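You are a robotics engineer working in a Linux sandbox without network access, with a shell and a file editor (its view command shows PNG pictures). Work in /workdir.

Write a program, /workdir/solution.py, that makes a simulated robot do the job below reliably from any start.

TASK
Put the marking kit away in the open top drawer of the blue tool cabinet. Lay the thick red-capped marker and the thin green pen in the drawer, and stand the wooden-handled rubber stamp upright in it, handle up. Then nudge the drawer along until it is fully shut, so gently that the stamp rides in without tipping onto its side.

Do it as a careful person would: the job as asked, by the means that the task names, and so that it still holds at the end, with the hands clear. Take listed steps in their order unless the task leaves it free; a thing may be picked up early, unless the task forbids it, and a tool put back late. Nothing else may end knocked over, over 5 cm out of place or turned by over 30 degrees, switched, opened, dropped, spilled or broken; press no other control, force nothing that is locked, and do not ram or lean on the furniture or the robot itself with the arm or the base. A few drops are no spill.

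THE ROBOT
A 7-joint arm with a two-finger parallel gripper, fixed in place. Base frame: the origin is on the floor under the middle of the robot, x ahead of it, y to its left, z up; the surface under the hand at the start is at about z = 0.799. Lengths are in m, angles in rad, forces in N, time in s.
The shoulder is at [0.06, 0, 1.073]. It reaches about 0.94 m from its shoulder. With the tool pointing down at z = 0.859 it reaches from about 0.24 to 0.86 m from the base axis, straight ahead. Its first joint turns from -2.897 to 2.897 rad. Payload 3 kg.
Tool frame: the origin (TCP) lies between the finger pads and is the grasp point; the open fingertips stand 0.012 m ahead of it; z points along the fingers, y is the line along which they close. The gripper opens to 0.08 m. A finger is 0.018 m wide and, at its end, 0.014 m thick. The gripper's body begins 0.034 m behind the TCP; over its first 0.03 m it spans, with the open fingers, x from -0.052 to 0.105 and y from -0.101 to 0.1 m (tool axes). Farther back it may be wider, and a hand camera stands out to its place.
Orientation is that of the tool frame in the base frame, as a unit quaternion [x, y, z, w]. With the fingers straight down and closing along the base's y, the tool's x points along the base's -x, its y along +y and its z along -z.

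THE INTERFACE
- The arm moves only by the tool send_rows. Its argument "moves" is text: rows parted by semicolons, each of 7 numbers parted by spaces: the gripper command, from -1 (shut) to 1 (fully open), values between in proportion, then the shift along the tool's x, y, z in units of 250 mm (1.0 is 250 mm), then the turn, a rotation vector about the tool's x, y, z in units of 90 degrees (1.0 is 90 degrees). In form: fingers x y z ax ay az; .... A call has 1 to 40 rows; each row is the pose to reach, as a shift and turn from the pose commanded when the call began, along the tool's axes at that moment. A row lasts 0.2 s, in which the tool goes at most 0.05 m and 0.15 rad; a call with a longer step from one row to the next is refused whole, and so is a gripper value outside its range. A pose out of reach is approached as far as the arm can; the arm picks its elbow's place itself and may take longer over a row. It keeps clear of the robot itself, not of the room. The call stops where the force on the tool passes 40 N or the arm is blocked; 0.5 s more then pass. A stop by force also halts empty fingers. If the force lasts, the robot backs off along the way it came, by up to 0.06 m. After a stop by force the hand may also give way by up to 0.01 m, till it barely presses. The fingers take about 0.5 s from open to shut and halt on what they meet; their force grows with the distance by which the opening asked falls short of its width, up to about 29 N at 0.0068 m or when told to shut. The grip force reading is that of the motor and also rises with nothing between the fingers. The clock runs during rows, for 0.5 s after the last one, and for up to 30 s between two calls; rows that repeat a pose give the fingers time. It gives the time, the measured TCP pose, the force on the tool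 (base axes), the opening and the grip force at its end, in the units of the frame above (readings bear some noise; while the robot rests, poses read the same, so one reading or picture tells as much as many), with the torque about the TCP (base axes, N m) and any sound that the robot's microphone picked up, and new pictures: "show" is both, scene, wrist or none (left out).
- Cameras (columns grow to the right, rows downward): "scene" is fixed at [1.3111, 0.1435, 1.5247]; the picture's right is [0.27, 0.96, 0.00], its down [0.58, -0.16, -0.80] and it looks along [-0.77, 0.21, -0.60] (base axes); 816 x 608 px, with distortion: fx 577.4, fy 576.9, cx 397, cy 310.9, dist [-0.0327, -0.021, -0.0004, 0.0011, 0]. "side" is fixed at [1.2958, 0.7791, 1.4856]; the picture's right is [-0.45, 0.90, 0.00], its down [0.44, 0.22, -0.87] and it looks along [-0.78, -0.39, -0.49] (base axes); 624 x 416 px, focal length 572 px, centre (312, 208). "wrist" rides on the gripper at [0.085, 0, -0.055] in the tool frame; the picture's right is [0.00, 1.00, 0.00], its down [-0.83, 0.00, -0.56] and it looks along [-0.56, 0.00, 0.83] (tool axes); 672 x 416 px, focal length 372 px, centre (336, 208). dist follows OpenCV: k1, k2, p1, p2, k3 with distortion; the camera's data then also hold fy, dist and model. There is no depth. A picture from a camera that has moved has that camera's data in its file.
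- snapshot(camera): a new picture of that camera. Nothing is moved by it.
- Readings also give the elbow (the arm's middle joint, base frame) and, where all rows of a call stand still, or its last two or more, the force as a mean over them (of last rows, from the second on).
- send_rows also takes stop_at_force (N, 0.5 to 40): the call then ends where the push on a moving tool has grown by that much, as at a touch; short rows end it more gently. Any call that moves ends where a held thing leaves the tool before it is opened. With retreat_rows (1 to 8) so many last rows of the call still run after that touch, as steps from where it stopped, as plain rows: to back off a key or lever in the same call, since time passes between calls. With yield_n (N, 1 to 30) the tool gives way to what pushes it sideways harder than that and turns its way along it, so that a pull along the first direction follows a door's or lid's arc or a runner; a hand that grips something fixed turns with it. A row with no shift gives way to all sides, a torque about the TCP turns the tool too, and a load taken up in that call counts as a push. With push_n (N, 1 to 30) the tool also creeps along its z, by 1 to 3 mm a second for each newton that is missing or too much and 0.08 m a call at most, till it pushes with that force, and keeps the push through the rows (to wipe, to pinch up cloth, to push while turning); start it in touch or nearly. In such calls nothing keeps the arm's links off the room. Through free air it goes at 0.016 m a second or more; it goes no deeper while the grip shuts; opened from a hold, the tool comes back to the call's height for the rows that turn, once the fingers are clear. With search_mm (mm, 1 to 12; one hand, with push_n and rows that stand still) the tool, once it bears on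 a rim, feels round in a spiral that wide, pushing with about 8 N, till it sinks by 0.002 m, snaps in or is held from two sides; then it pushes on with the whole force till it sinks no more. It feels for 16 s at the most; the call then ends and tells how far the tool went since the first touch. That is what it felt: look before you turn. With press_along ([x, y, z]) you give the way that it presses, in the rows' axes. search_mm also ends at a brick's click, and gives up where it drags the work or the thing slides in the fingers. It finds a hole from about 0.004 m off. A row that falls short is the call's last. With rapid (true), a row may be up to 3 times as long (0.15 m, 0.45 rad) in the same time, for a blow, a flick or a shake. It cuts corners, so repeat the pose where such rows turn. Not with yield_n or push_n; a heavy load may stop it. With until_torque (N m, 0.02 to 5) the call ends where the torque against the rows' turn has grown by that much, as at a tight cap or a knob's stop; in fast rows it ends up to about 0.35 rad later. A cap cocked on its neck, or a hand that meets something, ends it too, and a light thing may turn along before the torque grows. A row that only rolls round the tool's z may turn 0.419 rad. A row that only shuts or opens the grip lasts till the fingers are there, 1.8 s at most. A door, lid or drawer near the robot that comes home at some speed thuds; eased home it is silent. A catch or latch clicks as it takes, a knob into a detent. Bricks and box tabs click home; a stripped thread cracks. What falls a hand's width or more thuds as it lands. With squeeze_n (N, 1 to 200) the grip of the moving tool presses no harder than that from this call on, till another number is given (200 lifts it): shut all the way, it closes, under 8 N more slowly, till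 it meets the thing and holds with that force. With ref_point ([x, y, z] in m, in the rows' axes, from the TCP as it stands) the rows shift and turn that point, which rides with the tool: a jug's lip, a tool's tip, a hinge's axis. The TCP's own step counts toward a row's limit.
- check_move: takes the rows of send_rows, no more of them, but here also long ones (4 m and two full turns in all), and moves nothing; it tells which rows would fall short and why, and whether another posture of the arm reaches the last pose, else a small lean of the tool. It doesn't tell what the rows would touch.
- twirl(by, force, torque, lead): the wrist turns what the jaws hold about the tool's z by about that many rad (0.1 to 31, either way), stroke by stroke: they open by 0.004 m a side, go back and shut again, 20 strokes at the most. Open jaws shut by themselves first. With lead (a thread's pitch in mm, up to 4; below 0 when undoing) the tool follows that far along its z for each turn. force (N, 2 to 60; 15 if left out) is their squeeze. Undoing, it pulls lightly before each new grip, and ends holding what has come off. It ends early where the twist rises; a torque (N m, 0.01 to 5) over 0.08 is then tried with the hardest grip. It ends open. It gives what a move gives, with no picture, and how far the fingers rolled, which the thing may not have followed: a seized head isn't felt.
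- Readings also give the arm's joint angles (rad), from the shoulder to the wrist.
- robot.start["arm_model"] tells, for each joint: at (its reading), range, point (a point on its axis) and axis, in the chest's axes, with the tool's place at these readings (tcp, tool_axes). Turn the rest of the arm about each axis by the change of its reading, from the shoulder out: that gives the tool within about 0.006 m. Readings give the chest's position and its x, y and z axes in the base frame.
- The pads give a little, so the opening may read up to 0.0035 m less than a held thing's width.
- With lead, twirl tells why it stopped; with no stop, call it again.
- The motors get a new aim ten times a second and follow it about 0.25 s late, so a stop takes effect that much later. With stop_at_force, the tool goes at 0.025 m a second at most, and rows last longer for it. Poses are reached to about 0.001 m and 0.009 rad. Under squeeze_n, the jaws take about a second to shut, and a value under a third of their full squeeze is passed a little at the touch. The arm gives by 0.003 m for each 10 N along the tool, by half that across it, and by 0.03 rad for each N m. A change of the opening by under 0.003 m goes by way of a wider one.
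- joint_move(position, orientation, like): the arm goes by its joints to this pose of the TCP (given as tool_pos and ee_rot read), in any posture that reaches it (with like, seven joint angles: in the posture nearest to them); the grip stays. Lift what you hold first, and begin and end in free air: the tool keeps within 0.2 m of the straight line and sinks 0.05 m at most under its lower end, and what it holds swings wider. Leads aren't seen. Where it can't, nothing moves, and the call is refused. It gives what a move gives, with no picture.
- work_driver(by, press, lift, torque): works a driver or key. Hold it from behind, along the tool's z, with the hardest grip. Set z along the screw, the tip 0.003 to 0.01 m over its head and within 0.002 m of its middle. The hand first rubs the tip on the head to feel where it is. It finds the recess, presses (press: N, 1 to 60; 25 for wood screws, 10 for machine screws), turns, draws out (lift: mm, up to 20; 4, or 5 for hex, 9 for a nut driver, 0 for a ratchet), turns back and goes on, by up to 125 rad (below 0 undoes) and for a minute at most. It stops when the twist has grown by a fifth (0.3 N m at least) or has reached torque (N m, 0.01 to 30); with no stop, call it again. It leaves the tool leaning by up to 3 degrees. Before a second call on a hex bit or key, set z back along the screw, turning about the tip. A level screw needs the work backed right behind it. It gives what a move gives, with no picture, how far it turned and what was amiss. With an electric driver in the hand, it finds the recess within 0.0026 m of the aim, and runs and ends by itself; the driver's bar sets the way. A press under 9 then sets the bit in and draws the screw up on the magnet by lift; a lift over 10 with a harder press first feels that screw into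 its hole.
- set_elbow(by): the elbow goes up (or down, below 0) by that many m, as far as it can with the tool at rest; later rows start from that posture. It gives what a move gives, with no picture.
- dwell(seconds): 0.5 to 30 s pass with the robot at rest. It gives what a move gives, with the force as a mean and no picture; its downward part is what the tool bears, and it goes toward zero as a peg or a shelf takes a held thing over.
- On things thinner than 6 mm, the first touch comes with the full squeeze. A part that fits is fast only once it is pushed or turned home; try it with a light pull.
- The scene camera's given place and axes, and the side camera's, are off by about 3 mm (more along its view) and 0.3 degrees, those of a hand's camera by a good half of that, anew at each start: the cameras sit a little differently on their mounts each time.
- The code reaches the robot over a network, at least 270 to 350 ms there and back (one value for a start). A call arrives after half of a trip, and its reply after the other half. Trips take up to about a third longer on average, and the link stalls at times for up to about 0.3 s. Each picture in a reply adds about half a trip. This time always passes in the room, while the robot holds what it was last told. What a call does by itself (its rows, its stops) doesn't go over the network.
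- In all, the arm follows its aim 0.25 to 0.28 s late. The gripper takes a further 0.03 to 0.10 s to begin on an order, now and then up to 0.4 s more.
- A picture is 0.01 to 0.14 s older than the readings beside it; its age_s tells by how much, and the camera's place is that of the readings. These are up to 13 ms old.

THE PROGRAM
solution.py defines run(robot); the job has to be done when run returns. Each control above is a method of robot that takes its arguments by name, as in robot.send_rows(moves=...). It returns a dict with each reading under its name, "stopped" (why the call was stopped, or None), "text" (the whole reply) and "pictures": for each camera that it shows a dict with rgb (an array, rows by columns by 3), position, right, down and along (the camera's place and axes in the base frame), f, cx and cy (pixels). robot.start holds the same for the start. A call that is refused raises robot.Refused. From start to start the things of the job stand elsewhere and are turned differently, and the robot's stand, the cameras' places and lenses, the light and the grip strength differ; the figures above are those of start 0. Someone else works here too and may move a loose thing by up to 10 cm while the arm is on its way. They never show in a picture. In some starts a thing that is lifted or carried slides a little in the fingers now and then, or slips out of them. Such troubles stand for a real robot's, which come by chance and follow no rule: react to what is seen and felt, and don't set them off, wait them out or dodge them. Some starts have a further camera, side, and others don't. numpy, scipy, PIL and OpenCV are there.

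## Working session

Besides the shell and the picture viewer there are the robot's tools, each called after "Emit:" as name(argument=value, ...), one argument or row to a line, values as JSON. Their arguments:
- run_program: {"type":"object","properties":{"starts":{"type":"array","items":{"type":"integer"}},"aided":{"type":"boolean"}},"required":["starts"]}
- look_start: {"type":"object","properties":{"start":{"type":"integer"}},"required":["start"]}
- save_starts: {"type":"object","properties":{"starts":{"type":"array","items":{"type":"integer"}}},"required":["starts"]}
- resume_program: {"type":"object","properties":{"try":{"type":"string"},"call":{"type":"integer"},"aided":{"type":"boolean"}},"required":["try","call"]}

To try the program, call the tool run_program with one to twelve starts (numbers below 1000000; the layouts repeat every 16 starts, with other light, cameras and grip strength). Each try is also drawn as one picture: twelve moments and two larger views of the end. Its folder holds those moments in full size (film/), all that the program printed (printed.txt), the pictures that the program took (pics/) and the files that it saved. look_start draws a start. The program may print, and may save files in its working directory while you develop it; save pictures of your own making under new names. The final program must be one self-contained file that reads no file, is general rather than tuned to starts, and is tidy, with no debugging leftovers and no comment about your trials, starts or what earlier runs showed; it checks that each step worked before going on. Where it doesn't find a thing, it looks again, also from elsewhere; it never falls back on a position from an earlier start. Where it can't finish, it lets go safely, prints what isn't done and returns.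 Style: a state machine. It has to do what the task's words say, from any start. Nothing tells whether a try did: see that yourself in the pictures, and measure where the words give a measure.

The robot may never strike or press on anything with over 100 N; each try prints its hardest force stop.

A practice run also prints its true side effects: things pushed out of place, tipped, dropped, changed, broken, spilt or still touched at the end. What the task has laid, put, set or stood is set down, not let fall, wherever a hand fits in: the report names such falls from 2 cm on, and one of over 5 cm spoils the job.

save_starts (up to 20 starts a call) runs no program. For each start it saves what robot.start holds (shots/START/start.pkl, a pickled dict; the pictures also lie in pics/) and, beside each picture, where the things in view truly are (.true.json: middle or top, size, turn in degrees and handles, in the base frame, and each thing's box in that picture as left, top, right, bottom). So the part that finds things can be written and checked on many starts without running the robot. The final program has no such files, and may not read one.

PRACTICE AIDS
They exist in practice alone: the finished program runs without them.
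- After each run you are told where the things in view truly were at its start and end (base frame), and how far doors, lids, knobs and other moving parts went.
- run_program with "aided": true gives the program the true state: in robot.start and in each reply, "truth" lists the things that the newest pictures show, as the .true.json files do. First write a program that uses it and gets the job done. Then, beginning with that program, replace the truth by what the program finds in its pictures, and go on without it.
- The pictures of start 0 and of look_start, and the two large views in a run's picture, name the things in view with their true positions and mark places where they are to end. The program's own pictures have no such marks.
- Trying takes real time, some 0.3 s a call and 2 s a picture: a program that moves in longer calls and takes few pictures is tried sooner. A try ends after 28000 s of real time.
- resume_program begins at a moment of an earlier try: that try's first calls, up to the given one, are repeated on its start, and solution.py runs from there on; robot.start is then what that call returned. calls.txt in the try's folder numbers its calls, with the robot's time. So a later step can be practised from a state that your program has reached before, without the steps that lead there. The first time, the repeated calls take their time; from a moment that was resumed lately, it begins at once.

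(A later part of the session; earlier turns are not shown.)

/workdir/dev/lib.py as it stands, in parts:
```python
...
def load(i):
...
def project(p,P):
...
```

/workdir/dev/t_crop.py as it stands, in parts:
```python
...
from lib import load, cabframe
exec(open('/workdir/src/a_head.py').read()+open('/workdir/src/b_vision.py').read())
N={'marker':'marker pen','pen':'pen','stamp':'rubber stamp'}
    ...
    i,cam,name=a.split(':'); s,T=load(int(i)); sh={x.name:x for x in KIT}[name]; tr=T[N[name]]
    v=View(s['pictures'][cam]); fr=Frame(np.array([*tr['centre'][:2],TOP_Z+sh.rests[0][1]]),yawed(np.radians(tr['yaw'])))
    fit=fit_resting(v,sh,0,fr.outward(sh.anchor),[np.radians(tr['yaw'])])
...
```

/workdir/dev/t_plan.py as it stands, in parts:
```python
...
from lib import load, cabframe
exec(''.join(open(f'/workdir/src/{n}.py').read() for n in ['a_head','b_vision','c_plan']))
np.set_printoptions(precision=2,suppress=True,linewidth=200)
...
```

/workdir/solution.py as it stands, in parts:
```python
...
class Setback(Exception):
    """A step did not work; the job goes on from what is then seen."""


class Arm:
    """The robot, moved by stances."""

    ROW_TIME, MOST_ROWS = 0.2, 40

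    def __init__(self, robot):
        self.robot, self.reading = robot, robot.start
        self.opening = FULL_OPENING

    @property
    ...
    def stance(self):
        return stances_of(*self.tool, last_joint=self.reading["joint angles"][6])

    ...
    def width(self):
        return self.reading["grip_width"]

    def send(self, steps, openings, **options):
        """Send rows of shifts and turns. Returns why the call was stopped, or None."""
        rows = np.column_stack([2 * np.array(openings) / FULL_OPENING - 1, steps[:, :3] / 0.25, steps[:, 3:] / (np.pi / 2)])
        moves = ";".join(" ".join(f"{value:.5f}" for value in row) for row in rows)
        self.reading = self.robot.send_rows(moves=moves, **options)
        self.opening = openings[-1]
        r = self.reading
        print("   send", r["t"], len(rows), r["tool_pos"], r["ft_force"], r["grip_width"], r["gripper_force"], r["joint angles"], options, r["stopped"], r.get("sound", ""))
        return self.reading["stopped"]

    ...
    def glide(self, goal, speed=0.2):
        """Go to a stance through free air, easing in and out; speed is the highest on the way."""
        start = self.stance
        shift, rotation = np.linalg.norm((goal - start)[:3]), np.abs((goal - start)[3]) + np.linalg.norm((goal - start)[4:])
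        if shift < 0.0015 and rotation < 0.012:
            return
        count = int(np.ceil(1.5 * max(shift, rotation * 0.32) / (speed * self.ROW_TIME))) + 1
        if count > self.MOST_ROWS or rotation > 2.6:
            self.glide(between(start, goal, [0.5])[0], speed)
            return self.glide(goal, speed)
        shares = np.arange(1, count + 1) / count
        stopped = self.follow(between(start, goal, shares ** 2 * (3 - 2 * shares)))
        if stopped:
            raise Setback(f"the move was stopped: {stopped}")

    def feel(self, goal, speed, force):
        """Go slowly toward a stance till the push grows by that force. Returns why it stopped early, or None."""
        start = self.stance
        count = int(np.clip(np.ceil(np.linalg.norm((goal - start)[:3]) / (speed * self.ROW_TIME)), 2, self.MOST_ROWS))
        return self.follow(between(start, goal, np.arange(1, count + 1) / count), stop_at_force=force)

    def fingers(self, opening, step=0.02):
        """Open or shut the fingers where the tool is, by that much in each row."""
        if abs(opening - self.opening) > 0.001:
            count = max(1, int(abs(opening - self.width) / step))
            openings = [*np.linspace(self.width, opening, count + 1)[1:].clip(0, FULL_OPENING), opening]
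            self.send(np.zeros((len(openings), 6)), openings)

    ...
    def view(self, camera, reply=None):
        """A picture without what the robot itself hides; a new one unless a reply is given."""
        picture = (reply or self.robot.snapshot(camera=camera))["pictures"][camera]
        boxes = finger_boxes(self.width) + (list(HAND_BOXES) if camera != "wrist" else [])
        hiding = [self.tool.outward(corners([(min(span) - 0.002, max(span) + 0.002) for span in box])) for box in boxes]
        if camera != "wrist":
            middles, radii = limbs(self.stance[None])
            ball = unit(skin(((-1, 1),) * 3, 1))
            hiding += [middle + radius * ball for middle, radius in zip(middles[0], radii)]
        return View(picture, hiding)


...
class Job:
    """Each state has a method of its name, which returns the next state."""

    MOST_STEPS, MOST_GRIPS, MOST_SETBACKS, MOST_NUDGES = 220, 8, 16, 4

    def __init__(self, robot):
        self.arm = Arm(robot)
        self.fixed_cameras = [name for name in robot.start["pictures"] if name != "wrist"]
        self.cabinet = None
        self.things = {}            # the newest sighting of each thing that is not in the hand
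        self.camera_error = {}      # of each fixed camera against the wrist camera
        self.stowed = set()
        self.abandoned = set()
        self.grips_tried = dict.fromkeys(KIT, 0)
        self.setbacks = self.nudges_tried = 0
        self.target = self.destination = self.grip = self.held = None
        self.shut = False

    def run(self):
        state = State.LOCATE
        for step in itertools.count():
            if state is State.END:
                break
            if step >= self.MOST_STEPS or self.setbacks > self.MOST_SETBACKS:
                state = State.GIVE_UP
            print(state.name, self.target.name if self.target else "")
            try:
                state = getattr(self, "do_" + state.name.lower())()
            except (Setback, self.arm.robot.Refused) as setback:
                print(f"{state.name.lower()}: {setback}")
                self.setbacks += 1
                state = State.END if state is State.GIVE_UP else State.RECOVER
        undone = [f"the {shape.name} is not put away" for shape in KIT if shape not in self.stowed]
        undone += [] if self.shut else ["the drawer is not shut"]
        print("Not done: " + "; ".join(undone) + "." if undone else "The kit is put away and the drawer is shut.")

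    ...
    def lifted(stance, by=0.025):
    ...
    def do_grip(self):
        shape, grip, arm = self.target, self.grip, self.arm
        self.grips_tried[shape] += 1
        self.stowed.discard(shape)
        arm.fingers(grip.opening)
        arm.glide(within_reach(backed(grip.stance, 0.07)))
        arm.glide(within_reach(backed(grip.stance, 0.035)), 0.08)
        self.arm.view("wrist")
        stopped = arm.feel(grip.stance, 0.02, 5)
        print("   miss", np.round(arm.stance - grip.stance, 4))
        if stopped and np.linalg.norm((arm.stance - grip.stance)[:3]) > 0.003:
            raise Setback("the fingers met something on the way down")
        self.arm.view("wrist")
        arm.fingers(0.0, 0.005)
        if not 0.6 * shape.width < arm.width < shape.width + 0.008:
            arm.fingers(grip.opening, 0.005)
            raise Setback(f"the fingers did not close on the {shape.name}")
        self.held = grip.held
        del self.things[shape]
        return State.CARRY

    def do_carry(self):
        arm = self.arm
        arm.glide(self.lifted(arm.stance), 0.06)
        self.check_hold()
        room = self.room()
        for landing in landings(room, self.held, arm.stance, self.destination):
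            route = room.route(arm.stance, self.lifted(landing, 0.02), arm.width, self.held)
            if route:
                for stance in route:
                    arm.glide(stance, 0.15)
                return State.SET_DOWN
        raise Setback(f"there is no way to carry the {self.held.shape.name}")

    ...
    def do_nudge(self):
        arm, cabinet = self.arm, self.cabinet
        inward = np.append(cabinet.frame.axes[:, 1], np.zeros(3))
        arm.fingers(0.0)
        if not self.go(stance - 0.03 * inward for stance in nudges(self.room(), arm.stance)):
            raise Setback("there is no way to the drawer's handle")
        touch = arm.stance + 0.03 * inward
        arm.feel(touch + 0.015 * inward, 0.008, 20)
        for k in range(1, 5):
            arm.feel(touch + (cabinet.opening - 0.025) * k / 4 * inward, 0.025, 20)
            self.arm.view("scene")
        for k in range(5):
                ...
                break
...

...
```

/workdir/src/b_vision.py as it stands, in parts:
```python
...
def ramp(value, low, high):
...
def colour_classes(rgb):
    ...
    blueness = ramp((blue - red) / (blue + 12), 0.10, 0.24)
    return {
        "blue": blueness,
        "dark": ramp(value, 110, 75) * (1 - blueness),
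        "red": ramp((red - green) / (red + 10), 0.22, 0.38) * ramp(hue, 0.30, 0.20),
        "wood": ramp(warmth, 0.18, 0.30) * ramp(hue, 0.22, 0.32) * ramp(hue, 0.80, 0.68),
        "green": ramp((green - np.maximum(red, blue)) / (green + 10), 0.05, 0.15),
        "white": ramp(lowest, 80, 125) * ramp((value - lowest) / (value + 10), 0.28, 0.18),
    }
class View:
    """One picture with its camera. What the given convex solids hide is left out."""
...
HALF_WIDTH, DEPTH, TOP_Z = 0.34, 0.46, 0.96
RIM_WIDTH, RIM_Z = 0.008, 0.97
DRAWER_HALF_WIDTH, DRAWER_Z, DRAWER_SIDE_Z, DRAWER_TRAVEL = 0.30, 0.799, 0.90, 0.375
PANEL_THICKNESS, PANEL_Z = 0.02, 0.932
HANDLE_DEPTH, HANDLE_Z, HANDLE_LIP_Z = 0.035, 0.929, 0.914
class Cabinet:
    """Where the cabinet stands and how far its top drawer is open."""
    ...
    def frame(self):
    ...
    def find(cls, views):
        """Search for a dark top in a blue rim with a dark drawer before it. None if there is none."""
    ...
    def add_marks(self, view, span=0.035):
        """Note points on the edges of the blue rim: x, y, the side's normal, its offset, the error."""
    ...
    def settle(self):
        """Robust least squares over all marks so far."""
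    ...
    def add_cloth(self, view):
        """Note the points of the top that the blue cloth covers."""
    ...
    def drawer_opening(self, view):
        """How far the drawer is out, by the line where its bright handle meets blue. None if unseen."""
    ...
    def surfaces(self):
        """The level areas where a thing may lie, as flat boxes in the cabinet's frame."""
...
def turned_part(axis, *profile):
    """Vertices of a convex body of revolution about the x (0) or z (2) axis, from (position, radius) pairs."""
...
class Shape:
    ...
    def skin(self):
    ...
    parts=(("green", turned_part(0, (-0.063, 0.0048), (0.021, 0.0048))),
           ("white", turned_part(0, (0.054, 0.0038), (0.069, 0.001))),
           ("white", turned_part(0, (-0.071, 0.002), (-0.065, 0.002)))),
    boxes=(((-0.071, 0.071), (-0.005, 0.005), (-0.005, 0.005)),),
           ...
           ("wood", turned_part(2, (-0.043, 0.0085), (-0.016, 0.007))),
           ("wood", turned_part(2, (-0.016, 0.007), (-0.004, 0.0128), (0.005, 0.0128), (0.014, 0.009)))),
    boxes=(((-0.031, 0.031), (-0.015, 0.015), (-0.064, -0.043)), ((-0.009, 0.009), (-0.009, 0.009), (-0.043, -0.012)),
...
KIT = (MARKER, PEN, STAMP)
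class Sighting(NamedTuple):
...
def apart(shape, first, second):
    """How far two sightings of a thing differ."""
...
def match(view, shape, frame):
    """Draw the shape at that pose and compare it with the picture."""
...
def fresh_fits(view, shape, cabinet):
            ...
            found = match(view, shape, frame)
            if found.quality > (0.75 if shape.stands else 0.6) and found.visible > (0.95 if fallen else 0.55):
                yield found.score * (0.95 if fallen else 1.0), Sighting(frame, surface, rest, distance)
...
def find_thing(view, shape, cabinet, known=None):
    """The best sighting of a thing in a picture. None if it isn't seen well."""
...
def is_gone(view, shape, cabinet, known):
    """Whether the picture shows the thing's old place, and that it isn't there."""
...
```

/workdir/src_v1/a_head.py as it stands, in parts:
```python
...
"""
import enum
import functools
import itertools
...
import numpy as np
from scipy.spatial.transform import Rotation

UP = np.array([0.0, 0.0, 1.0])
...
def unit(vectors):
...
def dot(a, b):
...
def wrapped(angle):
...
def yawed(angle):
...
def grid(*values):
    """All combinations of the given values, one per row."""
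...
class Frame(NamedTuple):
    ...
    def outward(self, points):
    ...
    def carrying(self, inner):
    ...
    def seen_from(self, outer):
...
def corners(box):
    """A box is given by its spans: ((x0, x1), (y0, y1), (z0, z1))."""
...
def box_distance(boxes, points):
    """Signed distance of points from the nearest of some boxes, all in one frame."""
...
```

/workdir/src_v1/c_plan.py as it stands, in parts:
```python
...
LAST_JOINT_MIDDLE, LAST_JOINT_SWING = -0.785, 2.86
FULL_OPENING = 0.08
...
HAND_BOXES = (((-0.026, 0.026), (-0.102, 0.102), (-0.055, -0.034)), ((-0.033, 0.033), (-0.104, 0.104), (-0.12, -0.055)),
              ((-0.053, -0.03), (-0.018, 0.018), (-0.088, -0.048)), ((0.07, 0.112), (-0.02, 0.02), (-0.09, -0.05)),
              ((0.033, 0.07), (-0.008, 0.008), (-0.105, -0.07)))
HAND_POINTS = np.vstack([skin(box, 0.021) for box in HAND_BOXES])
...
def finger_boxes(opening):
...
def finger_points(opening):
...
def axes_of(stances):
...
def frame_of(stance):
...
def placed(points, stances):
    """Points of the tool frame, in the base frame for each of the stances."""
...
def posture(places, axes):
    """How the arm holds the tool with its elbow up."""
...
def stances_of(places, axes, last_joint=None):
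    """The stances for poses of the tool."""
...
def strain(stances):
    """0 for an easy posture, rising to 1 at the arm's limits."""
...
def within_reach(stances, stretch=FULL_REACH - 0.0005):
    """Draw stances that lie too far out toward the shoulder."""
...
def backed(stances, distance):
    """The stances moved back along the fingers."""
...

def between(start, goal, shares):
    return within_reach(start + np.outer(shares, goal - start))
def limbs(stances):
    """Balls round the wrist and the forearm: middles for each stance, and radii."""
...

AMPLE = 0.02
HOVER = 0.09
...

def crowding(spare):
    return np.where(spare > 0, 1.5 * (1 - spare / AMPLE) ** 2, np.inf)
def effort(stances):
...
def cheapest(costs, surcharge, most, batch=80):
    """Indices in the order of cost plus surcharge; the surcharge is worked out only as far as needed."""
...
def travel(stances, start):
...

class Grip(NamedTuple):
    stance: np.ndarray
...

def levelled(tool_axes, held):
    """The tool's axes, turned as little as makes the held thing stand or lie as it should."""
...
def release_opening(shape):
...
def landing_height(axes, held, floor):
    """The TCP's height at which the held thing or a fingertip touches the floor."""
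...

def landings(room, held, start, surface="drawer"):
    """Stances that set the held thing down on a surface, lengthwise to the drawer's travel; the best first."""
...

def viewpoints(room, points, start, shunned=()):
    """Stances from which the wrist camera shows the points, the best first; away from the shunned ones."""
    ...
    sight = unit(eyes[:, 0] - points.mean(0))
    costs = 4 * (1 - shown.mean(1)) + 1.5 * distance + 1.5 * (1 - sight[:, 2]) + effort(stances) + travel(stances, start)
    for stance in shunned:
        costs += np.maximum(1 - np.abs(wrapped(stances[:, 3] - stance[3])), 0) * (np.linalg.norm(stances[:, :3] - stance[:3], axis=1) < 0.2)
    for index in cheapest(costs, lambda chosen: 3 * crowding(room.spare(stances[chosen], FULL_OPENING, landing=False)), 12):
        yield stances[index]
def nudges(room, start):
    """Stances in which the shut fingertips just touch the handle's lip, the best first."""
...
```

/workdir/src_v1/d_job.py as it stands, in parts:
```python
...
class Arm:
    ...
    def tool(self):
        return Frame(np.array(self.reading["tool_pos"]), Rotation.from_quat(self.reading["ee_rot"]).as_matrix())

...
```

View /workdir/dev/o.jpg

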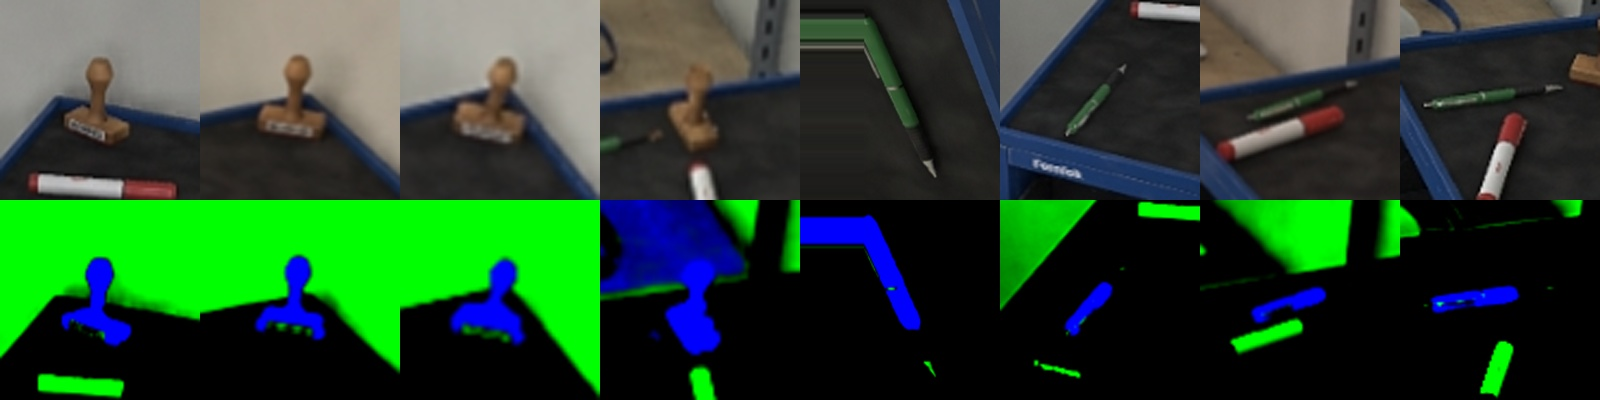

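```bash
cd /workdir && python3 - <<'EOF'
p='src/b_vision.py'; s=open(p).read()
s=s.replace('''    return {
        "blue": blueness,''','''    wood = ramp(warmth, 0.18, 0.30) * ramp(hue, 0.22, 0.32) * ramp(hue, 0.80, 0.68)
    glint = ramp(cv2.morphologyEx(lowest, cv2.MORPH_TOPHAT, np.ones((41, 41))), 14, 40)
    return {
        "blue": blueness,''')
s=s.replace('''        "wood": ramp(warmth, 0.18, 0.30) * ramp(hue, 0.22, 0.32) * ramp(hue, 0.80, 0.68),
''','''        "wood": wood,
        "label": np.maximum(wood, ramp(lowest, 45, 80) * (1 - blueness)),
        "metal": glint * ramp((value - lowest) / (value + 10), 0.40, 0.25),
''')
s=s.replace('''           ("white", turned_part(0, (0.054, 0.0038), (0.069, 0.001))),
           ("white", turned_part(0, (-0.071, 0.002), (-0.065, 0.002)))),''','''           ("metal", turned_part(0, (0.054, 0.0038), (0.069, 0.001))),
           ("metal", turned_part(0, (-0.071, 0.002), (-0.065, 0.002)))),''')
s=s.replace('''(0.005, 0.0128), (0.014, 0.009)))),''','''(0.005, 0.0128), (0.014, 0.009))),
           *(("label", corners(((-0.023, 0.023), (side, side), (-0.058, -0.046)))) for side in (0.0149, -0.0149))),''')
s=s.replace('''found.quality > (0.75 if shape.stands else 0.6) and''','''found.quality > (0.75 if fallen else 0.6) and''')
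open(p,'w').write(s)
EOF
python3 dev/t_crop.py 7:scene:stamp 13:scene:stamp 13:side:stamp 3:side:stamp 7:wrist:pen 7:scene:pen 11:scene:pen 15:scene:pen; time python3 dev/t_vision.py $(seq 0 15)
```

```text
7:scene:stamp [212.61   0.78   1.  ]
13:scene:stamp [163.73   0.75   1.  ]
13:side:stamp [95.66  0.76  1.  ]
3:side:stamp [127.25   0.9    1.  ]
7:wrist:pen [830.29   0.95   0.93]
7:scene:pen [103.04   0.87   1.  ]
11:scene:pen [82.48  0.79  1.  ]
15:scene:pen [126.3    0.87   1.  ]
  0 [-8.5  3.3] 0.1 open 0.362 0.363 0.369  || scene m17 p26 s16 || wrist m-- p-- s-- || side m9 p12 s9
  1 [-1.7 -1.5] -0.3 open 0.364 0.359 0.357  || scene m5 p7 s5 || wrist m-- p-- s-- || side m3 p3 s4
  2 [-2.2  1.9] -0.1 open 0.364 0.358 0.362  || scene m4 p8 s3 || wrist m2 p4 s-- || side m1 p6 s7
  3 [ 1.1 -0.5] -0.2 open 0.364 0.36 0.364  || scene m2 p4 s4 || wrist m40/179d p1 s5 || side m6 p47/171d s--
  4 [ 1.5 -2.4] -0.1 open 0.36 None 0.361  || scene m7 p6 s5 || wrist m1 p4 s1 || side m3 p3 s3
  5 [2.6 0.1] -0.4 open 0.359 0.36 0.364  || scene m1 p2 s1 || wrist m1 p-- s3 || side m6 p2 s8
  6 [ 1.6 -1.3] -0.0 open 0.361 0.36 0.356  || scene m4 p4 s2 || wrist m-- p-- s-- || side m6 p3 s1
  7 [ 2.  -0.9] 0.3 open 0.359 None 0.359  || scene m3 p7 s3 || wrist m2 p2 s-- || side m7 p2 s16
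  8 [ 1.5 -1.9] -0.3 open 0.357 0.347 0.358  || scene m20 p17 s23 || wrist m2 p2 s1 || side m11 p17 s11
  9 [1.2 2.9] -0.3 open 0.362 0.363 0.351  || scene m10 p5 s12 || wrist m-- p-- s-- || side m6 p5 s6
 10 [1.6 1. ] 0.2 open 0.357 0.36 0.361  || scene m10 p10 s10 || wrist m-- p4 s-- || side m3 p6 s6
 11 [1.8 1.6] -0.1 open 0.358 0.364 0.365  || scene m3 p4 s6 || wrist m0 p2 s-- || side m1 p4 s5
 12 [2.7 2.4] 0.1 open 0.361 None 0.363  || scene m2 p3 s1 || wrist m2 p3 s-- || side m3 p3 s2
 13 [-6.2  1.5] -0.2 open 0.366 0.363 0.363  || scene m7 p9 s7 || wrist m3 p3 s-- || side m4 p5 s5
 14 [-2.   0.1] -0.2 open 0.359 0.359 0.361  || scene m7 p8 s5 || wrist m18/32d p3 s-- || side m1 p4 s4
 15 [-5.6 -1. ] -0.3 open 0.362 0.359 0.361  || scene m7 p9 s7 || wrist m2 p1 s-- || side m3 p6 s11/17d
real	0m21.521s
user	0m21.309s
sys	0m0.601s
```

```bash
cd /workdir && cat > dev/t_draw.py <<'EOF'
import sys,time; sys.path.insert(0,'/workdir/dev')
from lib import load, cabframe
exec(''.join(open(f'/workdir/src/{n}.py').read() for n in ['a_head','b_vision','c_plan']))
ims=[]
for i in map(int,sys.argv[1:]):
    s,T=load(i); tool=Frame(np.array(s['tool_pos']),Rotation.from_quat(s['ee_rot']).as_matrix())
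    hid=[tool.outward(corners([(min(sp)-0.002,max(sp)+0.002) for sp in b])) for b in finger_boxes(0.08)]
    v=View(s['pictures']['wrist'],hid); c=Cabinet.find([View(p) for p in s['pictures'].values()]); c.opening=.36
    im=(s['pictures']['wrist']['rgb'][...,::-1]*(0.5+0.5*v.clear[...,None])).astype(np.uint8).copy()
    for sh in KIT:
        f=find_thing(v,sh,c)
        if f:
            print(i,sh.name,np.round(match(v,sh,f.frame),2))
            for _,pts in sh.parts: cv2.polylines(im,[cv2.convexHull(v.project(f.frame.outward(pts))[0].astype(np.int32))],True,(0,255,255))
    ims.append(im)
cv2.imwrite('/workdir/dev/o.jpg',np.hstack(ims))
EOF
python3 dev/t_draw.py 3 14
```

```text
3 marker [314.75   0.66   0.76]
3 pen [450.05   0.98   0.98]
3 stamp [1.43226e+03 9.40000e-01 8.90000e-01]
14 pen [152.22   0.88   1.  ]
```

View /workdir/dev/o.jpg

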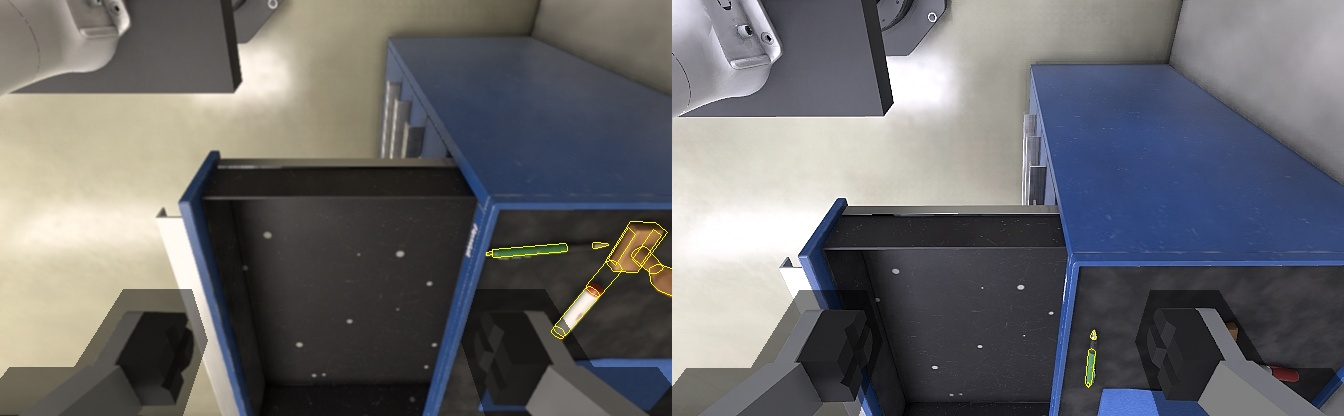

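```bash
cd /workdir && python3 - <<'EOF'
p='src/b_vision.py'; s=open(p).read()
s=s.replace('''            if found.quality > (0.75 if fallen else 0.6) and found.visible > (0.95 if fallen else 0.55):
''','''            doubtful = fallen or found.visible < 0.9
            if found.quality > (0.77 if doubtful else 0.6) and found.visible > (0.95 if fallen else 0.55):
''')
open(p,'w').write(s)

p='src/c_plan.py'; s=open(p).read()
s=s.replace('''def between(start, goal, shares):''','''def lifted(stance, height):
    return within_reach(stance + [0, 0, height, 0, 0, 0])


def between(start, goal, shares):''')
i=s.index('AMPLE = 0.02'); j=s.index('def crowding(spare):')
s=s[:i]+'''AMPLE = 0.02        # more room than this is no better
HOVER = 0.09        # how far before a grip the hand stops to look
TIP_GAP = 0.001     # left between fingertips and a surface
KNOB_DEPTH = 0.003  # how far past the middle of the stamp's knob the TCP goes


class Held(NamedTuple):
    shape: Shape
    frame: Frame        # in the tool frame

    def points(self):
        return self.frame.outward(self.shape.skin)


class Room:
    """What the arm has to keep clear of."""

    def __init__(self, cabinet, things, opening=None):
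        self.cabinet, self.things = cabinet, things
        out = cabinet.opening if opening is None else opening
        across, inner = (-HALF_WIDTH, HALF_WIDTH), DRAWER_HALF_WIDTH
        self.floors = [(across, (0, DEPTH), (0, TOP_Z)), ((-inner, inner), (-out, 0), (0.7, DRAWER_Z))]
        self.walls = [
            (across, (0, RIM_WIDTH), (0.7, RIM_Z)), (across, (DEPTH - RIM_WIDTH, DEPTH), (0.7, RIM_Z)),
            ((-inner - 0.02, inner + 0.02), (-out - HANDLE_DEPTH, -out + PANEL_THICKNESS), (0.7, PANEL_Z)),
            ((-2, 2), (DEPTH + 0.01, 1), (0, 3)), ((-2, -HALF_WIDTH - 0.34), (0, 1), (0, 3))]
        for side in (1, -1):
            self.walls += [((side * (HALF_WIDTH - RIM_WIDTH), side * HALF_WIDTH), (0, DEPTH), (0.7, RIM_Z)),
                           ((side * inner, side * (inner + 0.02)), (-out, 0), (0.7, DRAWER_SIDE_Z))]
        # Glassware hardly shows in pictures, so the part of the top that is beyond the kit is shunned.
        kit = [cabinet.frame.inward(seen.frame.place)[0] for seen in things.values() if seen.surface == "top"]
        self.walls.append(((max([0.0, *kit]) + 0.125, HALF_WIDTH + 0.1), (0.02, DEPTH), (TOP_Z, TOP_Z + 0.17)))

    def without(self, *shapes):
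        room = copy.copy(self)
        room.things = {shape: seen for shape, seen in self.things.items() if shape not in shapes}
        return room

    def from_things(self, points):
        gaps = [box_distance(shape.boxes, seen.frame.inward(points)) - 0.001 - 0.007 * seen.distance
                for shape, seen in self.things.items()]
        return np.min([np.ones(points.shape[:-1]), *gaps], 0)

    def distance(self, points):
        """From the nearest wall or thing."""
        return np.minimum(box_distance(self.walls, self.cabinet.frame.inward(points)) - 0.002, self.from_things(points))

    def height(self, points):
        """From the nearest surface that things lie on."""
        return box_distance(self.floors, self.cabinet.frame.inward(points))

    def from_cloth(self, points):
        return KDTree(self.cabinet.cloth).query(points, distance_upper_bound=0.05)[0]

    def spare(self, stances, opening, held=None, landing=True):
        """The room left at each stance, AMPLE at most. For a landing, fingertips and load may go down to a surface."""
        tips = finger_points(opening) if held is None else np.vstack([finger_points(opening), held.points()])
        tips = placed(tips, stances)
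        height = self.height(tips).min(1)
        if landing:
            height = np.where(height > -0.003, AMPLE, height)
        balls, radii = limbs(stances)
        body = np.concatenate([placed(HAND_POINTS, stances), balls], 1)
        radii = np.concatenate([np.full(len(HAND_POINTS), 0.003), radii])
        gaps = np.minimum(self.distance(body), self.height(body)) - radii
        return np.minimum.reduce([height, self.distance(tips).min(1), gaps.min(1), np.full(len(stances), AMPLE)])

    def leg_spare(self, start, goal, opening, held, landing):
        count = int(max(np.linalg.norm((goal - start)[:3]) / 0.015, np.linalg.norm((goal - start)[3:]) / 0.12)) + 2
        stances = between(start, goal, np.linspace(0, 1, count))
        if strain(stances).max() > max(1.0, strain(stances[:1])[0]) + 0.05:
            return -1.0
        return self.spare(stances, opening, held, landing).min()

    def route(self, start, goal, opening, held=None):
        """Stances that lead up, across and down to the goal. None if there is no way.

        A load is carried as low as is safe; the empty hand passes over whatever may stand on the top."""
        heights = (1.065, 1.1, 1.13, 1.17, 1.22)
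        if held is not None or np.linalg.norm((goal - start)[:2]) < 0.03:
            heights = (0.0, 1.0, 1.015, 1.03, 1.045, *heights)
        least = min(0.0, self.spare(start[None], opening, held)[0]) - 0.002
        best, most = None, least
        for height in heights:
            corner = [stance if stance[2] > height - 0.005 else within_reach([*stance[:2], height, *stance[3:]], 0.708)
                      for stance in (start, goal)]
            upright = min(self.leg_spare(start, corner[0], opening, held, True),
                          self.leg_spare(corner[1], goal, opening, held, True))
            if upright < least:
                continue
            spare = self.leg_spare(*corner, opening, held, False)
            if spare > most + 0.002:
                best, most = [*corner, goal], spare
            if spare > AMPLE - 0.003:
                break
        return best


'''+s[j:]

i=s.index('class Grip(NamedTuple):'); j=s.index('def levelled(')
s=s[:i]+'''def likeness(stances, shunned, radius):
    """How much each stance is like some that are to be shunned."""
    return sum(np.maximum(1 - np.abs(wrapped(stances[:, 3] - stance[3])), 0)
               * (np.linalg.norm(stances[:, :3] - stance[:3], axis=1) < radius) for stance in shunned)


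class Grip(NamedTuple):
    stance: np.ndarray
    opening: float
    held: Held
    on_surface: bool    # whether the fingertips go right down


def grips(room, shape, start, shunned=()):
    """Ways to grip a thing, the best first."""
    seen = room.things[shape]
    along = seen.frame.axes @ shape.axis
    floor = room.cabinet.surfaces()[seen.surface][2][0]
    if along[2] > 0.8:
        options = grid([0], np.radians(np.arange(0, 360, 10)), [0], np.radians(np.arange(-50, 61, 5)), [0], [0.02, 0.012])
        direction = seen.frame.axes[:, 0]
    elif shape.stands:
        options = grid([0], [0, np.pi], [0], np.radians(np.arange(-60, 61, 5)), [0, -0.3, 0.3], [0.015, 0.008])
        direction = along
    else:
        options = grid(shape.grip_offsets, [0, np.pi], np.array([0, -7, 7]) * shape.width, np.radians(np.linspace(-25, 50, 10)),
                       [0, -0.3, 0.3, -0.55, 0.55, -0.8, 0.8], [0.011, 0.006])
        direction = along
    offset, heading, roll, pitch, skew, play = options.T
    opening = np.minimum(2 * play + (shape.width + 0.018 * np.abs(np.sin(skew))) / np.cos(skew), FULL_OPENING)
    spots = seen.frame.place + np.outer(offset, along)
    axes = axes_of(np.column_stack([spots, np.arctan2(direction[1], direction[0]) + heading + skew, roll, pitch]))
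    tip = np.column_stack([np.full(len(axes), 0.009), opening / 2 + 0.014, np.full(len(axes), 0.012)])
    room_below = (spots[:, 2] - floor - TIP_GAP - dot(np.abs(axes[:, 2]), tip)) / -axes[:, 2, 2]
    depth = np.minimum(room_below, KNOB_DEPTH)
    stances = stances_of(spots + depth[:, None] * axes[..., 2], axes)

    # The closing fingers turn a rod into line with them; they leave the round knob as it is.
    pivot = 0 * skew if shape.stands else skew
    lean_now = np.arccos(np.clip(-axes[:, 2, 2], -1, 1))
    lean_later = np.arccos(np.clip(-axes[..., 2] @ (along if shape.stands else UP), -1, 1))
    costs = (8 * np.abs(offset) + 0.6 * (lean_now ** 2 + lean_later ** 2) + 0.6 * (roll != 0) + 2 * np.abs(skew)
             + 0.3 * (play < play.max()) + 0.15 * np.abs(np.sin(heading)) + 0.7 * np.minimum(pitch, 0) ** 2
             + effort(stances) + travel(stances, start) + likeness(stances, shunned, 0.015))
    costs[lean_later > 1.6] = np.inf
    others, own = room.without(shape), seen.frame.outward(shape.skin)

    def surcharge(chosen):
        spare, cloth = np.empty((2, len(chosen)))
        for width in np.unique(opening[chosen]):
            same = opening[chosen] == width
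            group = stances[chosen[same]]
            spare[same] = np.minimum(others.spare(group, width), others.spare(backed(group, 0.02), width))
            cloth[same] = room.from_cloth(placed(finger_points(width), group)).min(1)
        palm = box_distance(HAND_BOXES, (own - stances[chosen, None, :3]) @ axes[chosen]).min(1)
        swung = (own - spots[chosen, None]) @ yawed(-pivot[chosen]) + spots[chosen, None]
        blocked = (pivot[chosen] != 0) & (others.distance(swung).min(1) < 0.004)
        return crowding(np.minimum(spare, 2 * palm - 0.006)) + np.where(blocked, np.inf, 3 * (cloth < 0.007))

    for index in cheapest(costs, surcharge, 25):
        gripped = Frame(spots[index], yawed(pivot[index])).carrying(Frame(seen.frame.place - spots[index], seen.frame.axes))
        held = Held(shape, gripped.seen_from(frame_of(stances[index])))
        yield Grip(stances[index], opening[index], held, room_below[index] <= KNOB_DEPTH)


'''+s[j:]

i=s.index('def landings('); j=s.index('def viewpoints(')
s=s[:i]+'''def landings(room, held, start, surface):
    """Stances that set the held thing down on a surface, well apart from other things; the best first.

    Lengthwise to the drawer's travel, a rod doesn't roll and the stamp is hardest to tip."""
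    cabinet = room.cabinet
    (left, right), (front, back), (floor, _) = cabinet.surfaces()[surface]
    aside = surface == "top"
    back = back if aside else 0.0
    x, y, skew = grid(np.arange(left + 0.06, right - 0.05, 0.03), np.arange(front + (0.05 if aside else 0.08), back - 0.06, 0.03),
                      np.radians(np.arange(0, 360, 15))).T
    tool_axes = levelled(axes_of(start), held)
    length = tool_axes @ held.frame.axes[:, 0]
    axes = yawed(cabinet.stand[2] + np.pi / 2 + skew - np.arctan2(length[1], length[0])) @ tool_axes
    spots = cabinet.frame.outward(np.column_stack([x, y, np.full(len(x), floor)]))
    places = spots - axes @ held.frame.place
    places[:, 2] = landing_height(axes, held, floor)
    stances = stances_of(places, axes)
    costs = effort(stances) + 2 * travel(stances, start)
    if aside:
        costs += 30 * np.maximum(0.16 - room.from_things(spots), 0) + 3 * np.abs(y - (front + back) / 3)
    else:
        costs += 0.6 * np.abs(np.sin(skew)) + 2 * np.abs(y - (front + back) / 2)
    opening = release_opening(held.shape)

    def surcharge(chosen):
        load = placed(held.points(), stances[chosen])
        clear = np.minimum(room.distance(load), room.from_cloth(load)).min(1)
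        spare = np.minimum(room.spare(stances[chosen], opening), room.spare(backed(stances[chosen], 0.05), opening))
        return 2 * crowding(np.minimum(spare, (clear - 0.015) / 2.5))

    for index in cheapest(costs, surcharge, 12):
        yield stances[index]


def carry_route(room, held, start, surface):
    """The way to just above the best landing that can be reached. None if there is none."""
    routes = (room.route(start, lifted(landing, 0.02), held.shape.width, held) for landing in landings(room, held, start, surface))
    return next(filter(None, routes), None)


def plan_grip(room, shape, start, surface, shunned=()):
    """The best grip that can be reached and from which the thing can be set down on that surface, or None."""
    for grip in grips(room, shape, start, shunned):
        if (room.route(start, backed(grip.stance, HOVER), FULL_OPENING)
                and carry_route(room.without(shape), grip.held, lifted(grip.stance, 0.025), surface)):
            return grip
    return None


'''+s[j:]
s=s.replace('''    costs = 4 * (1 - shown.mean(1)) + 1.5 * distance + 1.5 * (1 - sight[:, 2]) + effort(stances) + travel(stances, start)
    for stance in shunned:
        costs += np.maximum(1 - np.abs(wrapped(stances[:, 3] - stance[3])), 0) * (np.linalg.norm(stances[:, :3] - stance[:3], axis=1) < 0.2)
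''','''    costs = (4 * (1 - shown.mean(1)) + 1.5 * distance + 1.5 * (1 - sight[:, 2])
             + effort(stances) + travel(stances, start) + likeness(stances, shunned, 0.2))
''')
open(p,'w').write(s)
p='src/a_head.py'; s=open(p).read()
s=s.replace('import enum\n','import copy\nimport enum\n').replace('from scipy.spatial.transform','from scipy.spatial import KDTree\nfrom scipy.spatial.transform')
open(p,'w').write(s)
EOF
python3 -c "
from scipy.spatial import KDTree; import numpy as np, scipy; print(scipy.__version__)
print(KDTree(np.zeros((0,3))).query(np.zeros((2,3,3)),distance_upper_bound=.05)[0])"
cat > src/d_job.py <<'EOF'
# --------------------------------------------------------------------------- moving the arm

class Setback(Exception):
    """A step did not work; the job goes on from what is then seen."""


class Arm:
    """The robot, moved by stances."""

    ROW_TIME, MOST_ROWS, CEILING = 0.2, 40, 1.2

    def __init__(self, robot):
        self.robot, self.reading = robot, robot.start
        self.opening = FULL_OPENING

    @property
    def tool(self):
        return Frame(np.array(self.reading["tool_pos"]), Rotation.from_quat(self.reading["ee_rot"]).as_matrix())

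    @property
    def last_joint(self):
        return self.reading["joint angles"][6]

    @property
    def stance(self):
        return stances_of(*self.tool, last_joint=self.last_joint)

    @property
    def width(self):
        return self.reading["grip_width"]

    def send(self, steps, openings, **options):
        """Send rows of shifts and turns. Returns why the call was stopped, or None."""
        rows = np.column_stack([2 * np.array(openings) / FULL_OPENING - 1, steps[:, :3] / 0.25, steps[:, 3:] / (np.pi / 2)])
        moves = ";".join(" ".join(f"{value:.5f}" for value in row) for row in rows)
        self.reading = self.robot.send_rows(moves=moves, **options)
        self.opening = openings[-1]
        return self.reading["stopped"]

    def follow(self, stances, **options):
        tool = self.tool
        turns = Rotation.from_matrix(tool.axes.T @ axes_of(stances)).as_rotvec()
        return self.send(np.column_stack([tool.inward(stances[:, :3]), turns]), [self.opening] * len(stances), **options)

    def glide(self, goal, speed=0.2):
        """Go to a stance through free air, easing in and out; speed is the highest on the way."""
        start = self.stance
        shift = np.linalg.norm((goal - start)[:3])
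        rotation = np.abs((goal - start)[3]) + np.linalg.norm((goal - start)[4:])
        if shift < 0.0015 and rotation < 0.012:
            return
        count = int(np.ceil(1.5 * max(shift, rotation * 0.32) / (speed * self.ROW_TIME))) + 1
        if count > self.MOST_ROWS or rotation > 2.6:
            self.glide(between(start, goal, [0.5])[0], speed)
            self.glide(goal, speed)
            return
        shares = np.arange(1, count + 1) / count
        stopped = self.follow(between(start, goal, shares ** 2 * (3 - 2 * shares)))
        if stopped:
            raise Setback(f"the move was {stopped}")

    def feel(self, goal, speed, force):
        """Go slowly toward a stance till the push grows by that force. Returns why it stopped early, or None."""
        start = self.stance
        count = int(np.clip(np.ceil(np.linalg.norm((goal - start)[:3]) / (speed * self.ROW_TIME)), 2, self.MOST_ROWS))
        return self.follow(between(start, goal, np.arange(1, count + 1) / count), stop_at_force=force)

    def fingers(self, opening, step=0.02):
        """Open or shut the fingers where the tool is, by that much in each row."""
        if abs(opening - self.opening) > 0.001:
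            count = max(1, int(abs(opening - self.width) / step))
            openings = [*np.linspace(self.width, opening, count + 1)[1:].clip(0, FULL_OPENING), opening]
            self.send(np.zeros((len(openings), 6)), openings)

    def rise(self, height, speed):
        self.glide(lifted(self.stance, np.clip(self.CEILING - self.stance[2], 0, height)), speed)

    def withdraw(self):
        """Draw the fingers back from what is between them, lift the hand and open it."""
        if self.stance[2] < self.CEILING:
            self.glide(within_reach(backed(self.stance, 0.045)), 0.06)
            self.rise(0.06, 0.1)
        self.fingers(FULL_OPENING)

    def keep_elbow_up(self):
        sag = posture(*self.tool).elbow[2] - self.reading["elbow"][2]
        if sag > 0.02:
            self.reading = self.robot.set_elbow(by=float(sag))

    def view(self, camera, reply=None):
        """A picture without what the robot itself hides; a new one unless a reply is given."""
        picture = (reply or self.robot.snapshot(camera=camera))["pictures"][camera]
        boxes = finger_boxes(self.width) + (list(HAND_BOXES) if camera != "wrist" else [])
        hiding = [self.tool.outward(corners([(min(span) - 0.002, max(span) + 0.002) for span in box])) for box in boxes]
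        if camera != "wrist":
            middles, radii = limbs(self.stance[None])
            ball = unit(skin(((-1, 1),) * 3, 1))
            hiding += [middle + radius * ball for middle, radius in zip(middles[0], radii)]
        return View(picture, hiding)


# --------------------------------------------------------------------------- the job

class State(enum.Enum):
    LOCATE = enum.auto()      # find the cabinet and its open drawer
    SURVEY = enum.auto()      # look over the top from close by
    CHOOSE = enum.auto()      # decide what to move next, and by which grip
    SEARCH = enum.auto()      # look for a thing whose place isn't known well
    APPROACH = enum.auto()    # hover before the thing and look again
    GRIP = enum.auto()
    CARRY = enum.auto()
    SET_DOWN = enum.auto()
    INSPECT = enum.auto()     # see that all three are in the drawer as asked
    NUDGE = enum.auto()
    CONFIRM = enum.auto()     # see that the drawer is shut
    RECOVER = enum.auto()
    GIVE_UP = enum.auto()
    END = enum.auto()


class Move(NamedTuple):
    shape: Shape
    seen: Sighting
    grip: Grip
    destination: str


class Job:
    """Each state has a method of its name, which returns the next state."""

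    MOST_STEPS, MOST_SETBACKS, MOST_GRIPS, MOST_LOOKS, MOST_NUDGES = 250, 24, 10, 7, 4
    NEAR = 0.7              # a sighting from farther away is only a hint
    RUN_UP = 0.03           # how far before the handle the nudge begins
    SHUT_WITHIN = 0.007     # a gap that can't be told from none
    SEARCH_AREAS = (("top", (-HALF_WIDTH, 0.0)), ("drawer", (-DRAWER_HALF_WIDTH, DRAWER_HALF_WIDTH)),
                    ("top", (0.0, HALF_WIDTH)))

    def __init__(self, robot):
        self.arm = Arm(robot)
        self.fixed_cameras = [name for name in robot.start["pictures"] if name != "wrist"]
        self.views = []             # of the whole room, while the cabinet isn't found
        self.cabinet = None
        self.things = {}            # the newest sighting of each thing that is not in the hand
        self.from_afar = {}         # the newest sighting of each thing by each fixed camera
        self.laid = set()           # what the hand has set down in the drawer
        self.abandoned = set()
        self.looks = {shape: [] for shape in KIT}       # stances from which a thing was looked for in vain
        self.failed_grips = []
        self.tries = collections.Counter()
        self.sought = self.move = self.held = None
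        self.closing = self.felt_home = self.shut = False

    def run(self):
        state = State.LOCATE
        while state is not State.END:
            if not (self.may_try("steps", self.MOST_STEPS) and self.tries["setbacks"] <= self.MOST_SETBACKS):
                state = State.GIVE_UP
            try:
                state = getattr(self, "do_" + state.name.lower())()
            except (Setback, self.arm.robot.Refused) as setback:
                print(f"{state.name.lower()}: {setback}")
                self.tries["setbacks"] += 1
                state = State.END if state is State.GIVE_UP else State.RECOVER
        undone = [f"the {shape.name} is not put away" for shape in KIT if not self.is_stowed(shape)]
        undone += [] if self.shut else ["the drawer is not shut"]
        print("Not done: " + "; ".join(undone) + "." if undone else "The kit is put away and the drawer is shut.")

    def may_try(self, what, most):
        self.tries[what] += 1
        return self.tries[what] <= most

    # ----- what is known

    @property
    def room(self):
        return Room(self.cabinet, dict(self.things))

    def is_sighted(self, shape):
        return shape in self.things and self.things[shape].distance < self.NEAR

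    def rests_in_drawer(self, shape):
        return shape in self.things and self.things[shape].surface == "drawer" and self.things[shape].rest == 0

    def is_stowed(self, shape):
        return shape in self.laid and self.rests_in_drawer(shape)

    def unsighted(self):
        return [shape for shape in KIT if shape not in self.abandoned and not self.is_sighted(shape)]

    def look(self, cameras=()):
        """Bring all places up to date. Returns the wrist camera's view and the things that it shows."""
        view = self.arm.view("wrist")
        self.cabinet.add_marks(view)
        self.cabinet.settle()
        self.cabinet.add_cloth(view)
        shown = set()
        for shape in KIT:
            known = self.things.get(shape)
            seen = find_thing(view, shape, self.cabinet, known if self.is_sighted(shape) else None)
            if seen and (seen.distance < self.NEAR or not self.is_sighted(shape)):
                self.things[shape] = seen
                shown.add(shape)
            elif known and is_gone(view, shape, self.cabinet, known):
                del self.things[shape]
        for camera in cameras:
            self.look_from_afar(camera, self.arm.view(camera), set(KIT) - shown)
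        return view, shown

    def look_from_afar(self, camera, view, unshown):
        """Let a fixed camera give hints on things that have moved where the wrist camera doesn't see them."""
        for shape in KIT:
            seen, known = find_thing(view, shape, self.cabinet), self.things.get(shape)
            if seen is None or match(view, shape, seen.frame).visible < 0.85:
                continue
            before, self.from_afar[camera, shape] = self.from_afar.get((camera, shape)), seen
            changed = before is None or apart(shape, seen, before) > 0.012
            if shape in unshown and changed and (known is None or apart(shape, seen, known) > 0.028):
                self.things[shape] = seen._replace(distance=max(seen.distance, self.NEAR))

    # ----- steps that several states use

    def go(self, goals):
        """Take the empty hand to the first of the goals to which there is a way. Returns whether there was one."""
        routes = (self.room.route(self.arm.stance, goal, self.arm.width) for goal in goals)
        route = next(filter(None, routes), None)
        for stance in route or ():
            self.arm.glide(stance)
        self.arm.keep_elbow_up()
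        return route is not None

    def aim_at(self, points, shunned=()):
        """Point the wrist camera at some points, if there is a way to a viewpoint."""
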